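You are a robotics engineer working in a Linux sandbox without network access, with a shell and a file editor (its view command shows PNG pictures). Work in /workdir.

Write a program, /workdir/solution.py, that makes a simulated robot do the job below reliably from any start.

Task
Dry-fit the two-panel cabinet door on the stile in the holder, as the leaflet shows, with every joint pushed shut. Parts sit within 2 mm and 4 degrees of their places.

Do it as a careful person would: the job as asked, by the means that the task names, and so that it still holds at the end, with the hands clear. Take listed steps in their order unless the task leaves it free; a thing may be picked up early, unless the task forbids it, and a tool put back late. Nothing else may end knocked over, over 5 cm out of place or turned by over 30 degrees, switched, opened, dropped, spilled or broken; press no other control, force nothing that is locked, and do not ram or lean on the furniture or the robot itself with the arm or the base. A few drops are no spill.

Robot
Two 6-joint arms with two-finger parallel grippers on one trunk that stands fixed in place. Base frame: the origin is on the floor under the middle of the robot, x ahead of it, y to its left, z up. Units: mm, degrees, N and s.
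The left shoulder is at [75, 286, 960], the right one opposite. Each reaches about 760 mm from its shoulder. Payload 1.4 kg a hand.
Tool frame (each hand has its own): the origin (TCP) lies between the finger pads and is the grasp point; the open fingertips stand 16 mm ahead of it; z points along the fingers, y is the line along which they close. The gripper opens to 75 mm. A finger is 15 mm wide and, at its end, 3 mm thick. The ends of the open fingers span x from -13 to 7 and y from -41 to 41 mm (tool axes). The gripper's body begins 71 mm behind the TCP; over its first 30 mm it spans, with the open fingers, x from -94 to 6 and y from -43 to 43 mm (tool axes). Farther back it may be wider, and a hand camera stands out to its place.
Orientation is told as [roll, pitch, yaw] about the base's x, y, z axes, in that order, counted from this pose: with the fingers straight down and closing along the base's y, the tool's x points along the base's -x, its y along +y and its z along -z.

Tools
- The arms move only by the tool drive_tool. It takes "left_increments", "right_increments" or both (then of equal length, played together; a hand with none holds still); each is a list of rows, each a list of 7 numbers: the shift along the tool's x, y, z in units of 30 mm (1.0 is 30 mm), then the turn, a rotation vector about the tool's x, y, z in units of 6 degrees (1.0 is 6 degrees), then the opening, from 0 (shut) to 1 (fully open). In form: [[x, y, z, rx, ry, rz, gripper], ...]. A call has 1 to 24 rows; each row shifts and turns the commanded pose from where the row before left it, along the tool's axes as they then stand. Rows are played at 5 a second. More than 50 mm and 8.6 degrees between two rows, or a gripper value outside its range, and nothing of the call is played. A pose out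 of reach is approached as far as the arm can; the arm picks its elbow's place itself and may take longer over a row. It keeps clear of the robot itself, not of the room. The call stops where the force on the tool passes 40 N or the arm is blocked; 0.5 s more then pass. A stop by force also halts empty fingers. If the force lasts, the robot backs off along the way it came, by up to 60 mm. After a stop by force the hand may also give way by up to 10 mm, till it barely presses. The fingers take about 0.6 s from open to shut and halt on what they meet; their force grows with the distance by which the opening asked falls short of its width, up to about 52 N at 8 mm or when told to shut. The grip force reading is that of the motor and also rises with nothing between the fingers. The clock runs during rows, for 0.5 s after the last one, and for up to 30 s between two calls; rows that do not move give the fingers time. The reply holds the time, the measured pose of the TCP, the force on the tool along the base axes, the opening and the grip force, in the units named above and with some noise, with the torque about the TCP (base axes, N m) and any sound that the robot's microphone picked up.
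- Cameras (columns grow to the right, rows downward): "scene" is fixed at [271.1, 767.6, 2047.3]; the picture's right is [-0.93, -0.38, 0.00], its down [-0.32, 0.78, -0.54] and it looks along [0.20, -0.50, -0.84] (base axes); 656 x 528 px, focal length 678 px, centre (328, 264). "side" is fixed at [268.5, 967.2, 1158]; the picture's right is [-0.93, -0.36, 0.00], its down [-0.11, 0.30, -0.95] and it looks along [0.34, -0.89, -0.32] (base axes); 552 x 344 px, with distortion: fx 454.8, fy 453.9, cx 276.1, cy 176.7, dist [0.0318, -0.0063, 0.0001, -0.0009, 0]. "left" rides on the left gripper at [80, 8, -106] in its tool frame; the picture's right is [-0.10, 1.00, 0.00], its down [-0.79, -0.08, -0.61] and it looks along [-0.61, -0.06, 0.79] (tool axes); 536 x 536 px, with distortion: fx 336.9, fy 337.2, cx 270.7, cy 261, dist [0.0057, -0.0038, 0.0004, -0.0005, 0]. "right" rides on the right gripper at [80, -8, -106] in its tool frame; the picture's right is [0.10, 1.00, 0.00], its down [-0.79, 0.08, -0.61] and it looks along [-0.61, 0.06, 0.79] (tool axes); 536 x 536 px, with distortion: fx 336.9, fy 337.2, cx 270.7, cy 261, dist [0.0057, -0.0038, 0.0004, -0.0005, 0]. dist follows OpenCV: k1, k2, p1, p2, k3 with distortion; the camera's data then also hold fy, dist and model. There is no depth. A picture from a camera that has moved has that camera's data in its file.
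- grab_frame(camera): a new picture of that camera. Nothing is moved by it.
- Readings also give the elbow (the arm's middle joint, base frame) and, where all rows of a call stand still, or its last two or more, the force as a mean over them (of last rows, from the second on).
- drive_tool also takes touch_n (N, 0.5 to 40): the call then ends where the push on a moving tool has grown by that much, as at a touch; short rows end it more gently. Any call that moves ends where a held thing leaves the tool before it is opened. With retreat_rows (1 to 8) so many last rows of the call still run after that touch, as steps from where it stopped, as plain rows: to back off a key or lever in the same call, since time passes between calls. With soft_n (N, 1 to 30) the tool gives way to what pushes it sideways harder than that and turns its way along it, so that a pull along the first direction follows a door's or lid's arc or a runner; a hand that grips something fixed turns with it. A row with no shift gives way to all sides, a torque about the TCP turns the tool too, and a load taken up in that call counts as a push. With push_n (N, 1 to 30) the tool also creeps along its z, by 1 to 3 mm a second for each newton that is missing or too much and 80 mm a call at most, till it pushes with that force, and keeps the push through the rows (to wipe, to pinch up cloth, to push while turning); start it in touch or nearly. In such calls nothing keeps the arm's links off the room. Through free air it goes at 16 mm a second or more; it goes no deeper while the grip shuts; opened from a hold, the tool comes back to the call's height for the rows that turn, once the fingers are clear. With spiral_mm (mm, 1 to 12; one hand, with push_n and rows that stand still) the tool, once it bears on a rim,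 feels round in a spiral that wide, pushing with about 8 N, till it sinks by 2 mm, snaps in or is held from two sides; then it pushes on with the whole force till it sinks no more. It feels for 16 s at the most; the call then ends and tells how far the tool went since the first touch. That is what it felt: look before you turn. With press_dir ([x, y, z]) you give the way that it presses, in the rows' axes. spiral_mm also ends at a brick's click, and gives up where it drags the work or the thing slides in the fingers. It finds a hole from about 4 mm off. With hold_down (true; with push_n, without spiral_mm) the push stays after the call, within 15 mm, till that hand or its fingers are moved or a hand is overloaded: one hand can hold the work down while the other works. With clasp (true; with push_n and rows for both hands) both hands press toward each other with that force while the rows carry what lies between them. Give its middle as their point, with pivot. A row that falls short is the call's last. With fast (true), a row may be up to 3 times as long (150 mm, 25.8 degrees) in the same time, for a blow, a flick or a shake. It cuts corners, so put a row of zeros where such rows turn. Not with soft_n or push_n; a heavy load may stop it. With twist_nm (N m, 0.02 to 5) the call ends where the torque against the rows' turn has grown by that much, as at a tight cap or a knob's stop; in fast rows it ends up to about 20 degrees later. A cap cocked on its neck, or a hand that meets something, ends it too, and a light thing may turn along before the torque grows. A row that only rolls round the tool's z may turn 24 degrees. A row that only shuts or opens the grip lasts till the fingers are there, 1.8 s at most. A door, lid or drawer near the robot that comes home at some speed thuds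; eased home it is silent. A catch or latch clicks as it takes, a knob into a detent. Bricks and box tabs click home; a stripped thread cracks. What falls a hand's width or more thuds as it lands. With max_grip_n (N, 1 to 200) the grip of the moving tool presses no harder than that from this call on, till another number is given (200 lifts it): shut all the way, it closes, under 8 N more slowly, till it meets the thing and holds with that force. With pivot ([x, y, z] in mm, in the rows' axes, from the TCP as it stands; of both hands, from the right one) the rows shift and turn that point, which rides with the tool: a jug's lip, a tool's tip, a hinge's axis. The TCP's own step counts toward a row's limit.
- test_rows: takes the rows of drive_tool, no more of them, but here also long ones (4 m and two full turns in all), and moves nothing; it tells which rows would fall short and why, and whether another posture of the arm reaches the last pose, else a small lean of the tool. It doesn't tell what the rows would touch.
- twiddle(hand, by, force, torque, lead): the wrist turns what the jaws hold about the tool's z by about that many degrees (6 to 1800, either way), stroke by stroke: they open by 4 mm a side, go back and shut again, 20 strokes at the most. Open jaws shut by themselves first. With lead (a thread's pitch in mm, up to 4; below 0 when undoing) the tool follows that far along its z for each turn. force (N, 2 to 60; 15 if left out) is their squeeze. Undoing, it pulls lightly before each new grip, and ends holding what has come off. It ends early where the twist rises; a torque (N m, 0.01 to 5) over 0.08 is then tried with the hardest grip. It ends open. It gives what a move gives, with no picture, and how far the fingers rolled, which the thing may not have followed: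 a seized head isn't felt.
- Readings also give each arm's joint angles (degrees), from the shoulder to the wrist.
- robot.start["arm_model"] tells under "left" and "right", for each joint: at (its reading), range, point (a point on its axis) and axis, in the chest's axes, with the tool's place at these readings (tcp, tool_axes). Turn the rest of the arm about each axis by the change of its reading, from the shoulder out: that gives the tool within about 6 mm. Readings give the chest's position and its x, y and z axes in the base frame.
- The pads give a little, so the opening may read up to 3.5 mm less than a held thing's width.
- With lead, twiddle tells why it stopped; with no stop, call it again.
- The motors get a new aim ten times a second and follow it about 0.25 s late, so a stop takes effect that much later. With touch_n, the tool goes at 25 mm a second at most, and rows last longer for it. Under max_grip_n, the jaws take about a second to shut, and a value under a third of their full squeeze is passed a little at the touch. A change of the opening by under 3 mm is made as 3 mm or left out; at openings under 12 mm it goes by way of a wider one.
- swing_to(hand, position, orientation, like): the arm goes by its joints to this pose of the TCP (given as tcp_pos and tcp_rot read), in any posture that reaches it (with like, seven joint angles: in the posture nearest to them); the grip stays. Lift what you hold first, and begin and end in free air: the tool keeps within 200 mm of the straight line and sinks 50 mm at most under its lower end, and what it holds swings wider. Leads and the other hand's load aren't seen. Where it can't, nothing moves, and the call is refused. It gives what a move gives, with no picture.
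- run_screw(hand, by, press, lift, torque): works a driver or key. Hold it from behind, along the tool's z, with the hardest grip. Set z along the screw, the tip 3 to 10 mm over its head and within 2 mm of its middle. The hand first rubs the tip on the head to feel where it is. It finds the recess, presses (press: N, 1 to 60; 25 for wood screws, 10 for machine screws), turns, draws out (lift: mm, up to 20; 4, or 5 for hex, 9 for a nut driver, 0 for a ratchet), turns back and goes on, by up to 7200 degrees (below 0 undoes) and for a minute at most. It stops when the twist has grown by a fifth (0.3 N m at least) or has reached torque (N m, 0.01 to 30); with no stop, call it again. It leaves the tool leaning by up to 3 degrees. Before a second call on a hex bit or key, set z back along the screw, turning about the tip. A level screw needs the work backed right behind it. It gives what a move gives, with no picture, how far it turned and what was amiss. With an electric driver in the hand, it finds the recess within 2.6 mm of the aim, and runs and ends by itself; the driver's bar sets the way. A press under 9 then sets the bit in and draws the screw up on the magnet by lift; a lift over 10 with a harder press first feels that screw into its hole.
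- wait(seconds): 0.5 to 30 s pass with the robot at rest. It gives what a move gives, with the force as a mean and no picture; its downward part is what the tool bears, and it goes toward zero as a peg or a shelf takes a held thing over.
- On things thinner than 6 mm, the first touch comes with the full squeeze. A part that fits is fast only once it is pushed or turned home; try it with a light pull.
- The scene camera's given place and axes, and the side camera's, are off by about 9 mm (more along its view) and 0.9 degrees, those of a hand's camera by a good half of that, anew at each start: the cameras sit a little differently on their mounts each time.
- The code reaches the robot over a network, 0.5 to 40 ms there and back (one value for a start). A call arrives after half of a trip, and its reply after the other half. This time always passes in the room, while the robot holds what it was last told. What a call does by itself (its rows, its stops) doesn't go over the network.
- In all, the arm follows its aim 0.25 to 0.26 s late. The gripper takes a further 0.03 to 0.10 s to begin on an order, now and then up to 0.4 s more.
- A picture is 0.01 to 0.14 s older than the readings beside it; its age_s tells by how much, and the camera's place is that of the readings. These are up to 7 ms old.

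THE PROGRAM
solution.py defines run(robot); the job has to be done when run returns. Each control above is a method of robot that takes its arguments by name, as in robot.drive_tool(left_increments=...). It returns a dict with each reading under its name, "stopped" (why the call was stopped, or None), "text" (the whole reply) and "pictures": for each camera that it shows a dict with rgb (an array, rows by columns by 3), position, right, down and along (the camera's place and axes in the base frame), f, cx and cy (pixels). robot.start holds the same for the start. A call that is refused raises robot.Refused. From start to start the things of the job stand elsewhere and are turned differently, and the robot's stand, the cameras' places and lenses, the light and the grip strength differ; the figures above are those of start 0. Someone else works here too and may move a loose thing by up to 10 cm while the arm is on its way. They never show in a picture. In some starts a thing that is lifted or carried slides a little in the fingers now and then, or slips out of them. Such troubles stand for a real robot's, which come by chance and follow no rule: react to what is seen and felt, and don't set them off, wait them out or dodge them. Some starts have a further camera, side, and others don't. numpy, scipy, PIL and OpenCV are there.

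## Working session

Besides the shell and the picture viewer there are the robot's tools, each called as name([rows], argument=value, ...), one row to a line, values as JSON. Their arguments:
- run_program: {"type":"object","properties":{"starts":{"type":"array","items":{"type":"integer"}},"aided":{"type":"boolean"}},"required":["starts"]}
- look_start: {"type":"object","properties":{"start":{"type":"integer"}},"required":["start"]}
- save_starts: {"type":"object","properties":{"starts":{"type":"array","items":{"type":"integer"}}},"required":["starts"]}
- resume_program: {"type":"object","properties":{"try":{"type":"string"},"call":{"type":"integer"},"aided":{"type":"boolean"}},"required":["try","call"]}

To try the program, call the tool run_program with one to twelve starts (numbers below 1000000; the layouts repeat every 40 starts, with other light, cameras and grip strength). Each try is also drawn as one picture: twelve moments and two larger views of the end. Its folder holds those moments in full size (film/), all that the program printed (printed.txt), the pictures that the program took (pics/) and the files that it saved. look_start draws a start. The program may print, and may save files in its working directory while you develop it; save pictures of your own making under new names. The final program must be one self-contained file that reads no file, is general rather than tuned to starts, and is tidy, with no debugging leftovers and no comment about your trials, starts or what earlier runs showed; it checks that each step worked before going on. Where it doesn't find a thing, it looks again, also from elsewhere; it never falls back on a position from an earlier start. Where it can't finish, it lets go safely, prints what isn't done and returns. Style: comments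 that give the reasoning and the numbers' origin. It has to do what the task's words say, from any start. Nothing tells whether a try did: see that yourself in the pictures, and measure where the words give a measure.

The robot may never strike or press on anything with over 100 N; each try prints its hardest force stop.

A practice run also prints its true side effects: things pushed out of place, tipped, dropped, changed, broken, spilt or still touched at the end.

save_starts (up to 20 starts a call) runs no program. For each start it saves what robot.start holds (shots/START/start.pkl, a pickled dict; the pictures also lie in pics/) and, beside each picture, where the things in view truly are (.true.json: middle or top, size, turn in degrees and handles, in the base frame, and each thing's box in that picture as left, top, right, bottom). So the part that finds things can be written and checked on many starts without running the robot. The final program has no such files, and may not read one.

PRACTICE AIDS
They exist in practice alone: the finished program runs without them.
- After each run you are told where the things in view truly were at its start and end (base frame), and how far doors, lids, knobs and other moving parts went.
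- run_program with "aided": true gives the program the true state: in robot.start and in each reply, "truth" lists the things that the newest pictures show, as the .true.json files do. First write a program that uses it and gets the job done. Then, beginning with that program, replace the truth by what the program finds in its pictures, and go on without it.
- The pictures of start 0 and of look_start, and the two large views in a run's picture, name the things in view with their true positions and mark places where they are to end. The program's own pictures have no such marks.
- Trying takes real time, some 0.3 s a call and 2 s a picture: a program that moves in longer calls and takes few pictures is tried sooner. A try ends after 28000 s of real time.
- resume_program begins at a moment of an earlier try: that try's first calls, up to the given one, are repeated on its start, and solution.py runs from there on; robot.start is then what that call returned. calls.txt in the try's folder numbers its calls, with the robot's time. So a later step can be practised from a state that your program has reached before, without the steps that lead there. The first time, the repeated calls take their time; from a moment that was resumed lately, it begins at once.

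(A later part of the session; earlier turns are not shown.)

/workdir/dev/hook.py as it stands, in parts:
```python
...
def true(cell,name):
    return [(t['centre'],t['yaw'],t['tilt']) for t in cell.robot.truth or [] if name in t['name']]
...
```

View /workdir/dev/m.png

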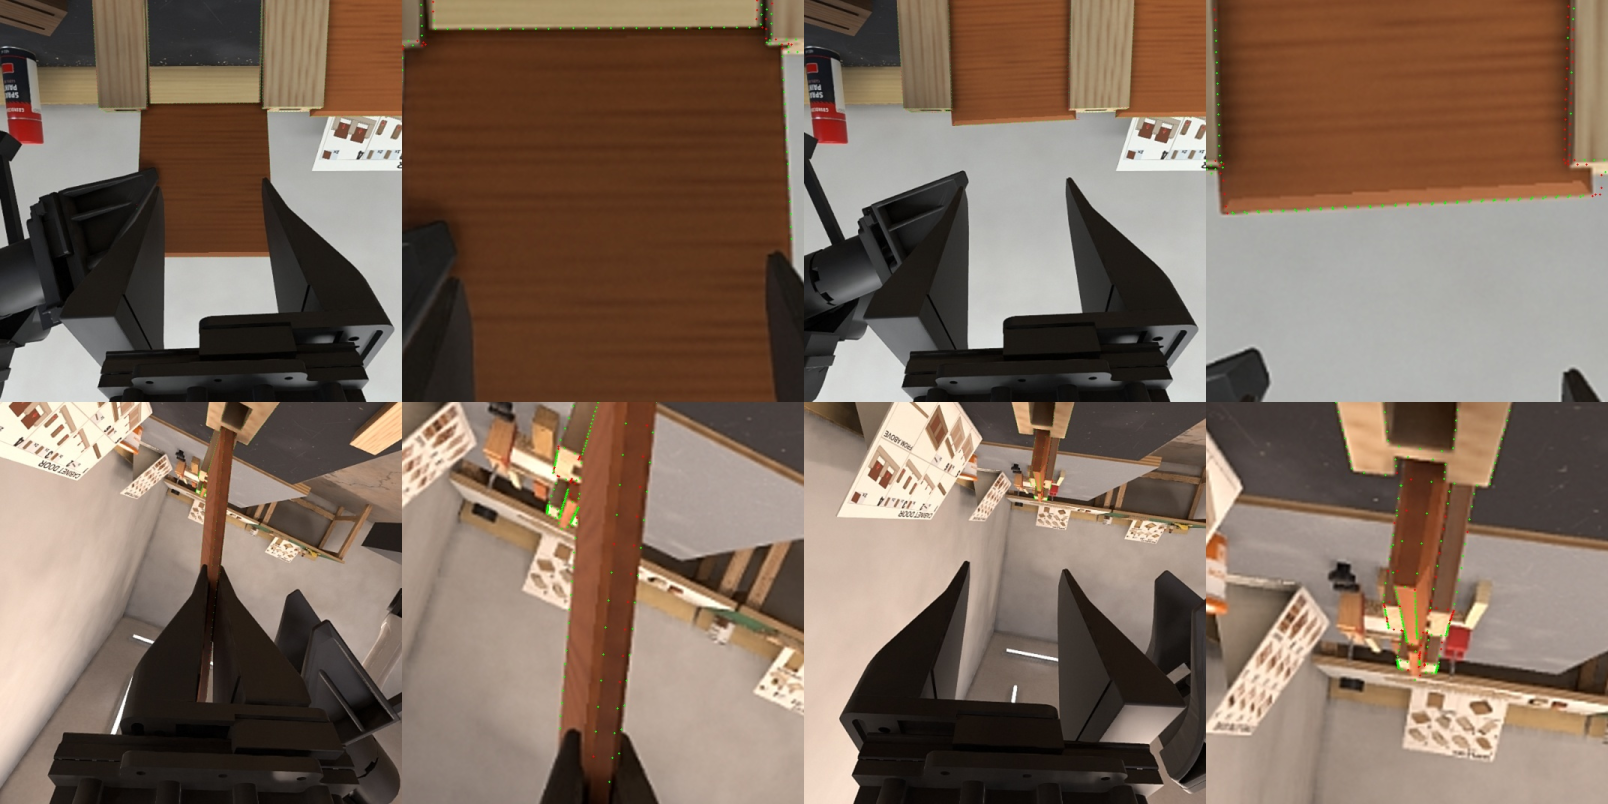

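```bash
cd /workdir; d=$(ls -d runs/*start59|tail -1); ls $d | grep -v '^L\|pkl'; ls $d/pics | tail -3; python3 - <<'E'
import glob,json
d=sorted(glob.glob('/workdir/runs/*start59'))[-1]
fs=sorted(glob.glob(d+'/pics/*.true.json'))
print(len(fs))
E
cd dev; python3 - <<'E'
from sim import *
import glob
d=sorted(glob.glob('/workdir/runs/*start59'))[-1]
print(sorted(glob.glob(d+'/pics/*'))[400:406])
E
```

```text
calls.txt
film
film.png
lag.txt
pics
printed.txt
solution.py
trace.txt
991_right.png
998_right.json
998_right.png
0
['/workdir/runs/032_start59/pics/387_right.json', '/workdir/runs/032_start59/pics/387_right.png', '/workdir/runs/032_start59/pics/391_left.json', '/workdir/runs/032_start59/pics/391_left.png', '/workdir/runs/032_start59/pics/392_right.json', '/workdir/runs/032_start59/pics/392_right.png']
```

```bash
cd /workdir/dev; cat t14.py | head -20; python3 - <<'E'
from sim import *
import glob
d='/workdir/runs/032_start59/pics/'
fs=[f for f in sorted(glob.glob(d+'*_left.png')) if 960<int(f.split('/')[-1].split('_')[0])<985]; print(fs)
ims=[cv2.imread(f) for f in fs]
out=[cv2.resize(i[0:170,60:400],None,fx=3,fy=3,interpolation=cv2.INTER_CUBIC) for i in (ims[1],ims[3])]
cv2.imwrite('m.png',np.vstack(out))
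E
```

```text
from sim import *
import core as C
from PIL import Image
def pic(run,n,cam):
    d=json.load(open(f'/workdir/runs/{run}/pics/{n:03d}_{cam}.json')); d['rgb']=np.array(Image.open(f'/workdir/runs/{run}/pics/{n:03d}_{cam}.png').convert('RGB')); return d
def panel(L,t):
    ring=lambda y,b: np.array([(60.5-b,y,b-72),(b-60.5,y,b-72),(b-60.5,y,72-b),(60.5-b,y,72-b)])
    rings=[ring(-3,L),ring(-t,0),ring(t,0),ring(3,L)]
    faces = [unit(np.cross(np.roll(a, -1, 0) - a, b - a)) for a, b in zip(rings, rings[1:])]
    faces = [np.tile(-Y, (4, 1)), *faces, np.tile(Y, (4, 1))]
    shape = Shape(2.0, "orange").solid(np.vstack(rings))
    for k, i in itertools.product(range(4), range(4)):
        if norm(faces[k][i]-faces[k+1][i])>.01:
            shape.edge(rings[k][i], rings[k][(i + 1) % 4], faces[k][i], faces[k + 1][i])
        if k < 3: shape.edge(rings[k][i], rings[k + 1][i], faces[k + 1][i - 1], faces[k + 1][i])
    return shape.done()
if __name__=='__main__':
    v=View(pic('024_start36',563,'right')); v.T=np.eye(4)
    # corners read off the enlarged picture: near face bevel start, top near, top far (camera-side end), then the far end
    pts=np.array([(217,158),(249,162),(280,157),(163,500),(181,499)])/3+(210,80)-1/3
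['/workdir/runs/032_start59/pics/962_left.png', '/workdir/runs/032_start59/pics/965_left.png', '/workdir/runs/032_start59/pics/970_left.png', '/workdir/runs/032_start59/pics/975_left.png', '/workdir/runs/032_start59/pics/977_left.png']
```

View /workdir/dev/m.png

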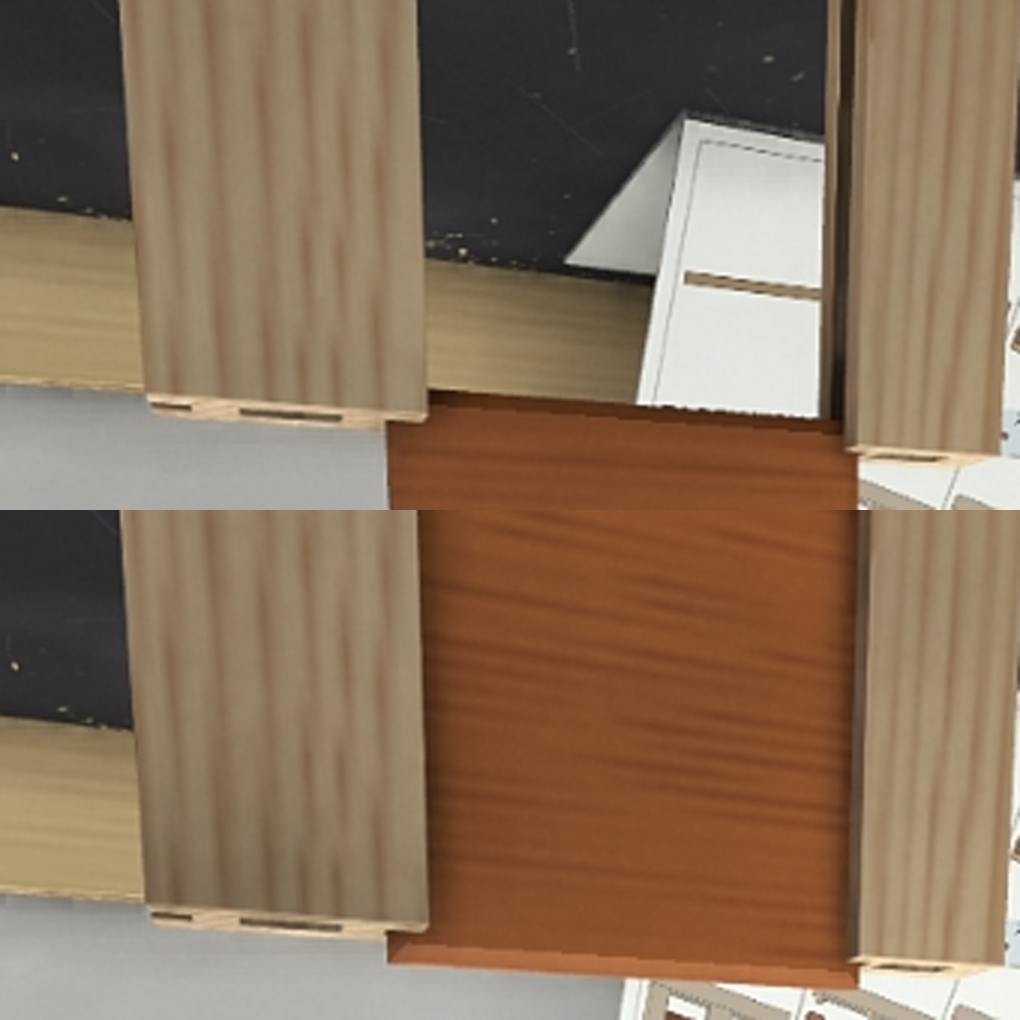

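```bash
cd /workdir/dev; grep -n 'grab_frame' ../runs/032_start59/calls.txt | sed -n '330,334p'; python3 - <<'E'
from sim import *
import glob
d='/workdir/runs/032_start59/pics/'
fs=sorted(glob.glob(d+'*_left.png'),key=lambda f:int(f.split('/')[-1].split('_')[0])); print([f.split('/')[-1] for f in fs[-45:]])
E
```

```text
895:895 1273.6 s grab_frame
899:899 1279.9 s grab_frame
900:900 1279.9 s grab_frame
902:902 1282.9 s grab_frame
903:903 1283.0 s grab_frame
['916_left.png', '919_left.png', '926_left.png', '931_left.png', '934_left.png', '941_left.png', '944_left.png', '949_left.png', '952_left.png', '959_left.png', '962_left.png', '965_left.png', '970_left.png', '975_left.png', '977_left.png', '1002_left.png', '1007_left.png', '1014_left.png', '1019_left.png', '1026_left.png', '1028_left.png', '1034_left.png', '1041_left.png', '1047_left.png', '1051_left.png', '1055_left.png', '1058_left.png', '1063_left.png', '1067_left.png', '1075_left.png', '1079_left.png', '1083_left.png', '1086_left.png', '1092_left.png', '1097_left.png', '1103_left.png', '1107_left.png', '1111_left.png', '1114_left.png', '1121_left.png', '1127_left.png', '1135_left.png', '1139_left.png', '1144_left.png', '1147_left.png']
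```

```bash
cd /workdir/dev; python3 - <<'E'
from sim import *
d='/workdir/runs/032_start59/pics/'
ims=[cv2.imread(d+f'{n}_left.png') for n in (1019,1028)]
out=[cv2.resize(i[0:190,100:440],None,fx=3,fy=3,interpolation=cv2.INTER_CUBIC) for i in ims]
cv2.imwrite('m.png',np.vstack(out))
E
tail -20 ../runs/032_start59/printed.txt | cut -c1-300; awk '{print $4}' ../runs/032_start59/calls.txt | sort | uniq -c
```

```text
not done: right panel, upper left tenon, upper middle tenon, upper right tenon, upper stile
calls 1123 1782s
    703 drive_tool
    418 grab_frame
      2 swing_to
```

View /workdir/dev/m.png

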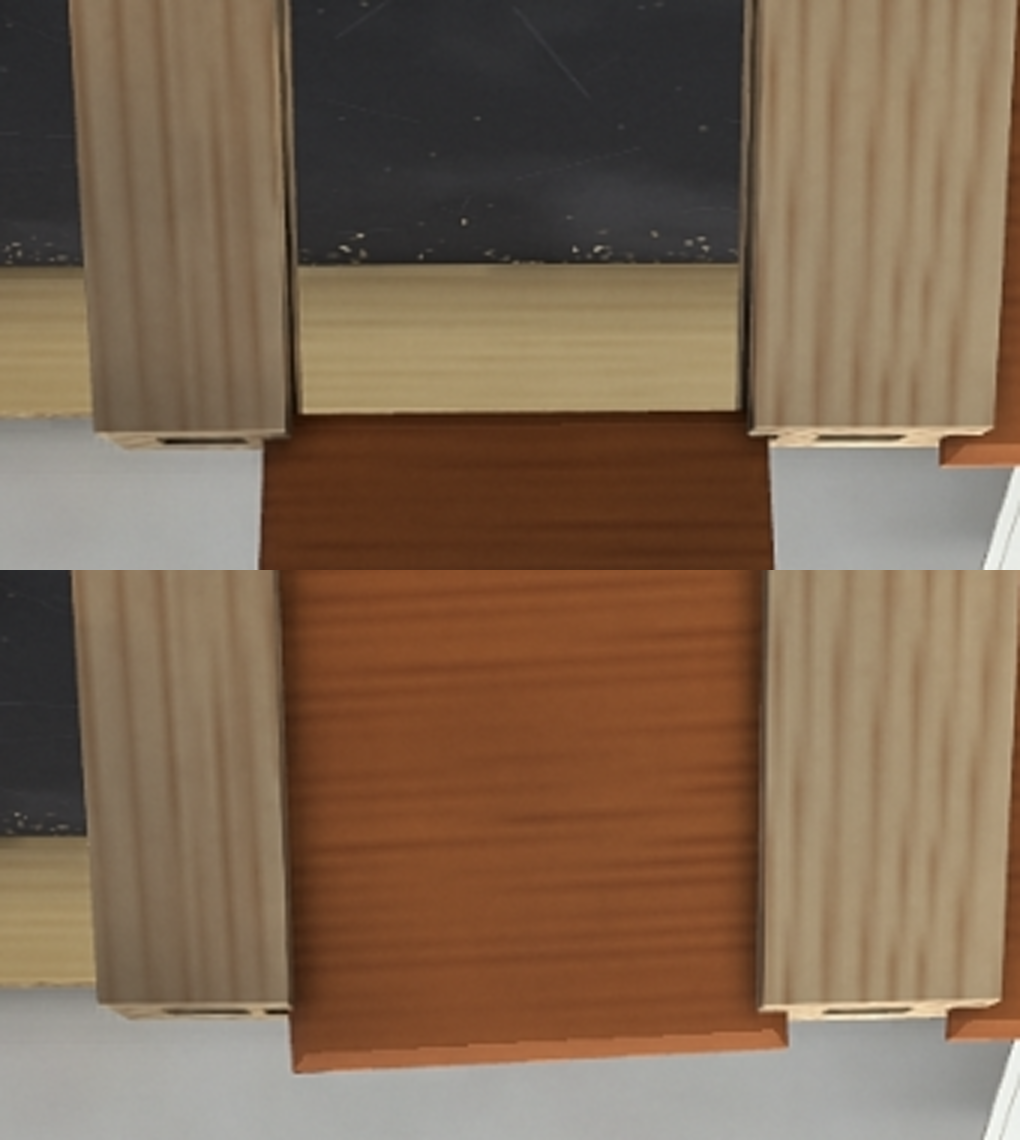

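```bash
cd /workdir; W=170 ./ev 42 | awk -F'[][]' '$2>=540 && $2<=860' | grep -v 'still\|groove' | head -90
```

```text
[541] entered [0.4 -1.1 133. 0.4 -0.6 133.5] [0.9 0.2 0.] [-0.4 0.6]
[542] slid [0. -0.4 116.6 0. 1.2 117.] [0.4 -0.8 -0.1]
[543] slid [0.5 -1. 51.8 0.5 0.2 52.2] [0. 0.2 0.5]
[547] followed [-18.7 24.2 25.8 -21.5 -24. -8.8 -14.4 -21.9 -21.4] [0. -0. 1.2 0. 0. 1.3]
[549] seated right panel [-0.1 -0.5 1. -0.1 0.7 1.1] [-0.3 0.3]
[549] true 1.043654887879086 [([547.0, -191.0, 861.0], -90.0, 180)]
[549] ===== left panel
[549] SETBACK the left arm finds no clear way
[555] ===== left panel
[556] drag 0.18 right 0 [54.2 0. 4.4 147.4 0. -103.2] -7.5 [13.9 -24.7 0.1 0. -0. -21.9]
[565] pinch 30.0 [-2.5 0.6 0.8]
[566] pinch 22.0 [-2.3 1.1 0.6]
[567] pinch 14.0 [-1.5 1. 0.7]
[568] MOVED panel stand [7. 1. 0. -8.]
[568] pinch 5.2 [-1.8 0.8 0.6]
[569] MOVED panel stand [-12. -3. 0. 2.]
[570] dragged [-2.3 1.6 0.6 -0.3 0. -0.3] [0.2 -1.2 0.]
[578] plan 1.8 right [37.2 0. 4.4 147.4 -0. -103.2] 0.0 None
[588] plan 1.9 right [35.2 -0.1 5.1 -146.9 0.2 103.9] 0.0 None
[604] plan 0.6 left [-36. 0.4 3.7 0.1 108.3 -0.5] 0.0 (0, 80)
[610] look L144 ['left', 'right'] False sup 0.39/527 | panel 0.54/176 [0. 0. 0. 0. 0. 0.] | stile 0.32/350 [0. 0. 0. 0. 0. 0.] | rail 0.24/130 [0. 0. 0. 0. 0. 0.] | rail 
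[610] SETBACK the panel is not where it should be
[614] ===== left panel
[614] plan 0.6 left [-36. 0. 3.7 0. 108.3 -0.] 0.0 (0, 80)
[619] look L145 ['left', 'right'] False sup 0.43/508 | panel 0.55/180 [0. 0. 0. 0. 0. 0.] | stile 0.37/328 [0. 0. 0. 0. 0. 0.] | rail 0.41/114 [0. 0. 0. 0. 0. 0.] | rail 
[619] SETBACK the panel is not where it should be
[623] ===== left panel
[623] plan 1.1 left [-36. 0. 3.7 0. 108.3 -0.] 0.0 (0, 80)
[628] look L146 ['left', 'right'] False sup 0.38/520 | panel 0.53/174 [0. 0. 0. 0. 0. 0.] | stile 0.30/345 [0. 0. 0. 0. 0. 0.] | rail 0.37/114 [0. 0. 0. 0. 0. 0.] | rail 
[628] SETBACK the panel is not where it should be
[632] ===== left panel
[632] plan 1.6 left [-36. 0. 3.7 0. 108.3 -0.] 0.0 (0, 80)
[637] look L147 ['left', 'right'] False sup 0.39/532 | panel 0.54/178 [0. 0. 0. 0. 0. 0.] | stile 0.32/353 [0. 0. 0. 0. 0. 0.] | rail 0.48/112 [0. 0. 0. 0. 0. 0.] | rail 
[637] SETBACK the panel is not where it should be
[641] ===== left panel
[641] plan 2.1 left [-36. 0. 3.7 0. 108.3 -0.] 0.0 (0, 80)
[646] look L148 ['left', 'right'] False sup 0.37/545 | panel 0.55/178 [0. 0. 0. 0. 0. 0.] | stile 0.29/366 [0. 0. 0. 0. 0. 0.] | rail 0.52/111 [0. 0. 0. 0. 0. 0.] | rail 
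[646] SETBACK the panel is not where it should be
[650] ===== left panel
[650] plan 2.6 left [-36. 0. 3.7 0. 108.3 -0.] 0.0 (0, 80)
[655] look L149 ['left', 'right'] False sup 0.38/560 | panel 0.56/177 [0. 0. 0. 0. 0. 0.] | stile 0.30/382 [0. 0. 0. 0. 0. 0.] | rail 0.61/111 [0. 0. 0. 0. 0. 0.] | rail 
[655] SETBACK the panel is not where it should be
[659] ===== left panel
[659] plan 3.1 left [-36. 0. 3.7 0. 108.3 -0.] 0.0 None
[677] look L152 ['right'] False sup 0.68/312 | panel 0.39/91 [0. 0. 0. 0. 0. 0.] cam 0.0/0.0 0.8s
[677] plan 1.8 right [34.8 0. 7.1 -0. -130.3 0.] 0.0 (6, 100)
[715] entered [0.4 0.7 127.5 0.4 0.2 128.1] [-2. -0.7 -0.5] [-1.6 0.2]
[716] slid [-1.3 -4.3 128.4 -1.4 -0.9 127.5] [2.7 -0.5 0.6]
[717] slid [-6.7 -8.9 132.7 -7. -4.5 126.1] [1.4 -1.2 4.]
[720] entered [-4.9 0.1 132.7 -5.1 -0.8 127.] [10.8 -2.2 -0.1] [0.1 -0.]
[741] entered [0.2 0.6 125.4 0.2 0.2 125.9] [-2.4 -0.4 0.3] [0.2 0.6]
[742] slid [-1.1 -2.3 126.2 -1.1 -1.6 125.5] [2.8 -0.1 1.1]
[743] slid [-6.9 -6.5 130.7 -7.1 -5. 124.] [-0.1 0.1 4.]
[746] entered [-5.3 0.1 130.7 -5.4 0.3 125.] [0.4 -0.4 -0.8] [2.1 2.1]
[763] entered [-2.7 5.8 141.2 -2.8 2.7 139.4] [-3.3 0. 0.2] [-0.1 -1.7]
[778] entered [1.4 0.6 125.4 1.4 0.4 126.8] [-1.3 -0.1 -0.8] [0.2 0.4]
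[779] slid [-0.6 -2. 126.3 -0.6 -1.5 125.6] [4.2 -0.5 0.9]
[780] slid [-7.4 -6.7 130.8 -7.5 -5.3 124.3] [0.2 -0.9 3.6]
[783] entered [-5.8 -0. 131.3 -5.9 0.1 125.4] [0.7 0.5 0.2] [2. 1.9]
[795] entered [1.5 0.6 123.1 1.5 0.5 124.3] [-2.9 0.5 -2.] [0.8 0.9]
[796] slid [0.7 -0.8 124.9 0.7 -0.9 124.5] [4.5 0.7 -2.2]
[797] slid [-7.4 -6.3 128.6 -7.6 -5. 122.8] [-1.4 0.9 1.9]
[800] entered [-4.8 0.3 128.3 -5. 0.1 123.2] [-7.6 1.5 -1.8] [2.6 2.7]
[822] entered [-4.9 1. 139.4 -5. 1.7 135.4] [-7.6 -0.5 -2.2] [-0.2 -0.]
[823] SETBACK the panel does not go in
[827] PRINT not done: left panel, upper left tenon, upper middle tenon, upper right tenon, upper stile
[833] drive_tool ["right hand out of reach, approached as far as the arm can: row 5 (row 5: the arm would meet the robot's body; short by 6.0 mm and 0.0 degrees)", 'the r
[834] drive_tool ['the right forearm leant on something, up to 8 N']
[840] look L182 ['left'] False sup 0.00/0 cam 0.0/0.0 0.1s
[846] look L186 ['right'] False sup 0.00/0 cam 0.0/0.0 0.1s
[846] put back 0.74 [11.9 -22.5 0.7 0. 0.1 -22.2]
```

```bash
cd /workdir; ./mo 42 144 -s 1; W=330 ./trc 42 | grep 'L14[0-4]'
```

```text
[588] look L140 ['right'] True sup 0.82/93 | panel 0.82/93 [0.3 -0.1 -0.9 -0.1 0.6 -0.] cam 0.0/0.0 0.6s
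[594] look L141 ['left'] True sup 0.53/193 | panel 0.46/78 [-0.6 0.2 -0. 0.5 -0.4 -0.3] cam 1.0/0.1 1.3s
[597] look L142 ['left'] True sup 0.48/235 | panel 0.42/134 [-0.3 0.1 -0.7 0.2 -0. 0.4] cam 0.3/0.1 1.0s
[604] look L143 ['left'] True sup 0.57/207 | panel 0.55/92 [0.6 -0.3 -0.8 -0.4 1.8 0.2] cam 0.5/0.1 0.9s
[610] look L144 ['left', 'right'] False sup 0.39/527 | panel 0.54/176 [0. 0. 0. 0. 0. 0.] | stile 0.32/350 [0. 0. 0. 0. 0. 0.] | rail 0.24/130 [0. 0. 0. 0. 0. 0.] | rail 0.36/173 [0. 0. 0. 0. 0. 0.] | rail 0.55/8 [0. 0. 0. 0. 0. 0.] | panel 0.34/38 [0. 0. 0. 0. 0. 0.] | rail 0.32/350 [0. 0. 0. 0. 0. 0.] cam 0.0/0.0 2.7s
```

View /workdir/dev/m.png

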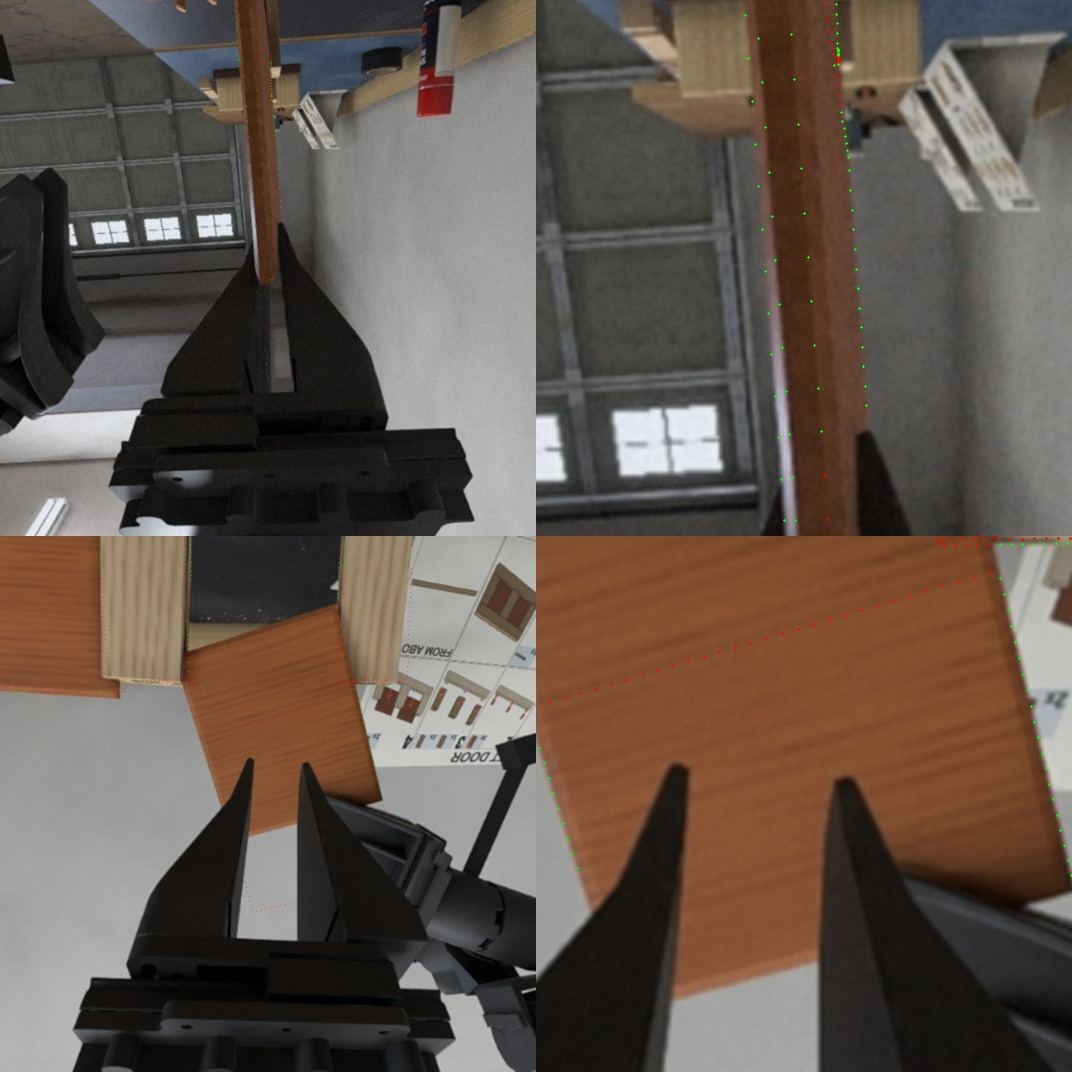

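```bash
cd /workdir; ./mo 42 140 141 142 143 -s .7; W=200 ./trc 42 | awk -F'[][]' '$2>=570 && $2<=604'
```

```text
[570] dragged [-2.3 1.6 0.6 -0.3 0. -0.3] [0.2 -1.2 0.]
[578] look L135 ['right'] True sup 0.82/201 cam 0.6/0.1 0.1s
[578] examine stand right share 0.85 [678.2 -322.6 754.1 -0. -0.1 -132.3]
[578] show L136
[578] show L137
[578] plan 1.8 right [37.2 0. 4.4 147.4 -0. -103.2] 0.0 None
[581] look L138 ['right'] True sup 0.86/283 | stand 0.86/202 [0.4 1.4 -0.3 -0. -0.2 0.2] | panel 0.81/115 [0. 0. -0. -0.2 -0. 0.1] cam 0.8/0.2 0.7s
[584] look L139 ['right'] True sup 0.84/255 | stand 0.85/205 [-0.4 -0.9 0.1 -0. -0.1 -0.2] | panel 0.80/119 [0. -0. -0. -0.1 -0. 0.1] cam 0.6/0.0 0.6s
[586] clamped 5.2 [-1.1 0. 0.8 0. 0. -0.]
[588] look L140 ['right'] True sup 0.82/93 | panel 0.82/93 [0.3 -0.1 -0.9 -0.1 0.6 -0.] cam 0.0/0.0 0.6s
[588] plan 1.9 right [35.2 -0.1 5.1 -146.9 0.2 103.9] 0.0 None
[594] look L141 ['left'] True sup 0.53/193 | panel 0.46/78 [-0.6 0.2 -0. 0.5 -0.4 -0.3] cam 1.0/0.1 1.3s
[597] look L142 ['left'] True sup 0.48/235 | panel 0.42/134 [-0.3 0.1 -0.7 0.2 -0. 0.4] cam 0.3/0.1 1.0s
[604] look L143 ['left'] True sup 0.57/207 | panel 0.55/92 [0.6 -0.3 -0.8 -0.4 1.8 0.2] cam 0.5/0.1 0.9s
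[604] plan 0.6 left [-36. 0.4 3.7 0.1 108.3 -0.5] 0.0 (0, 80)
```

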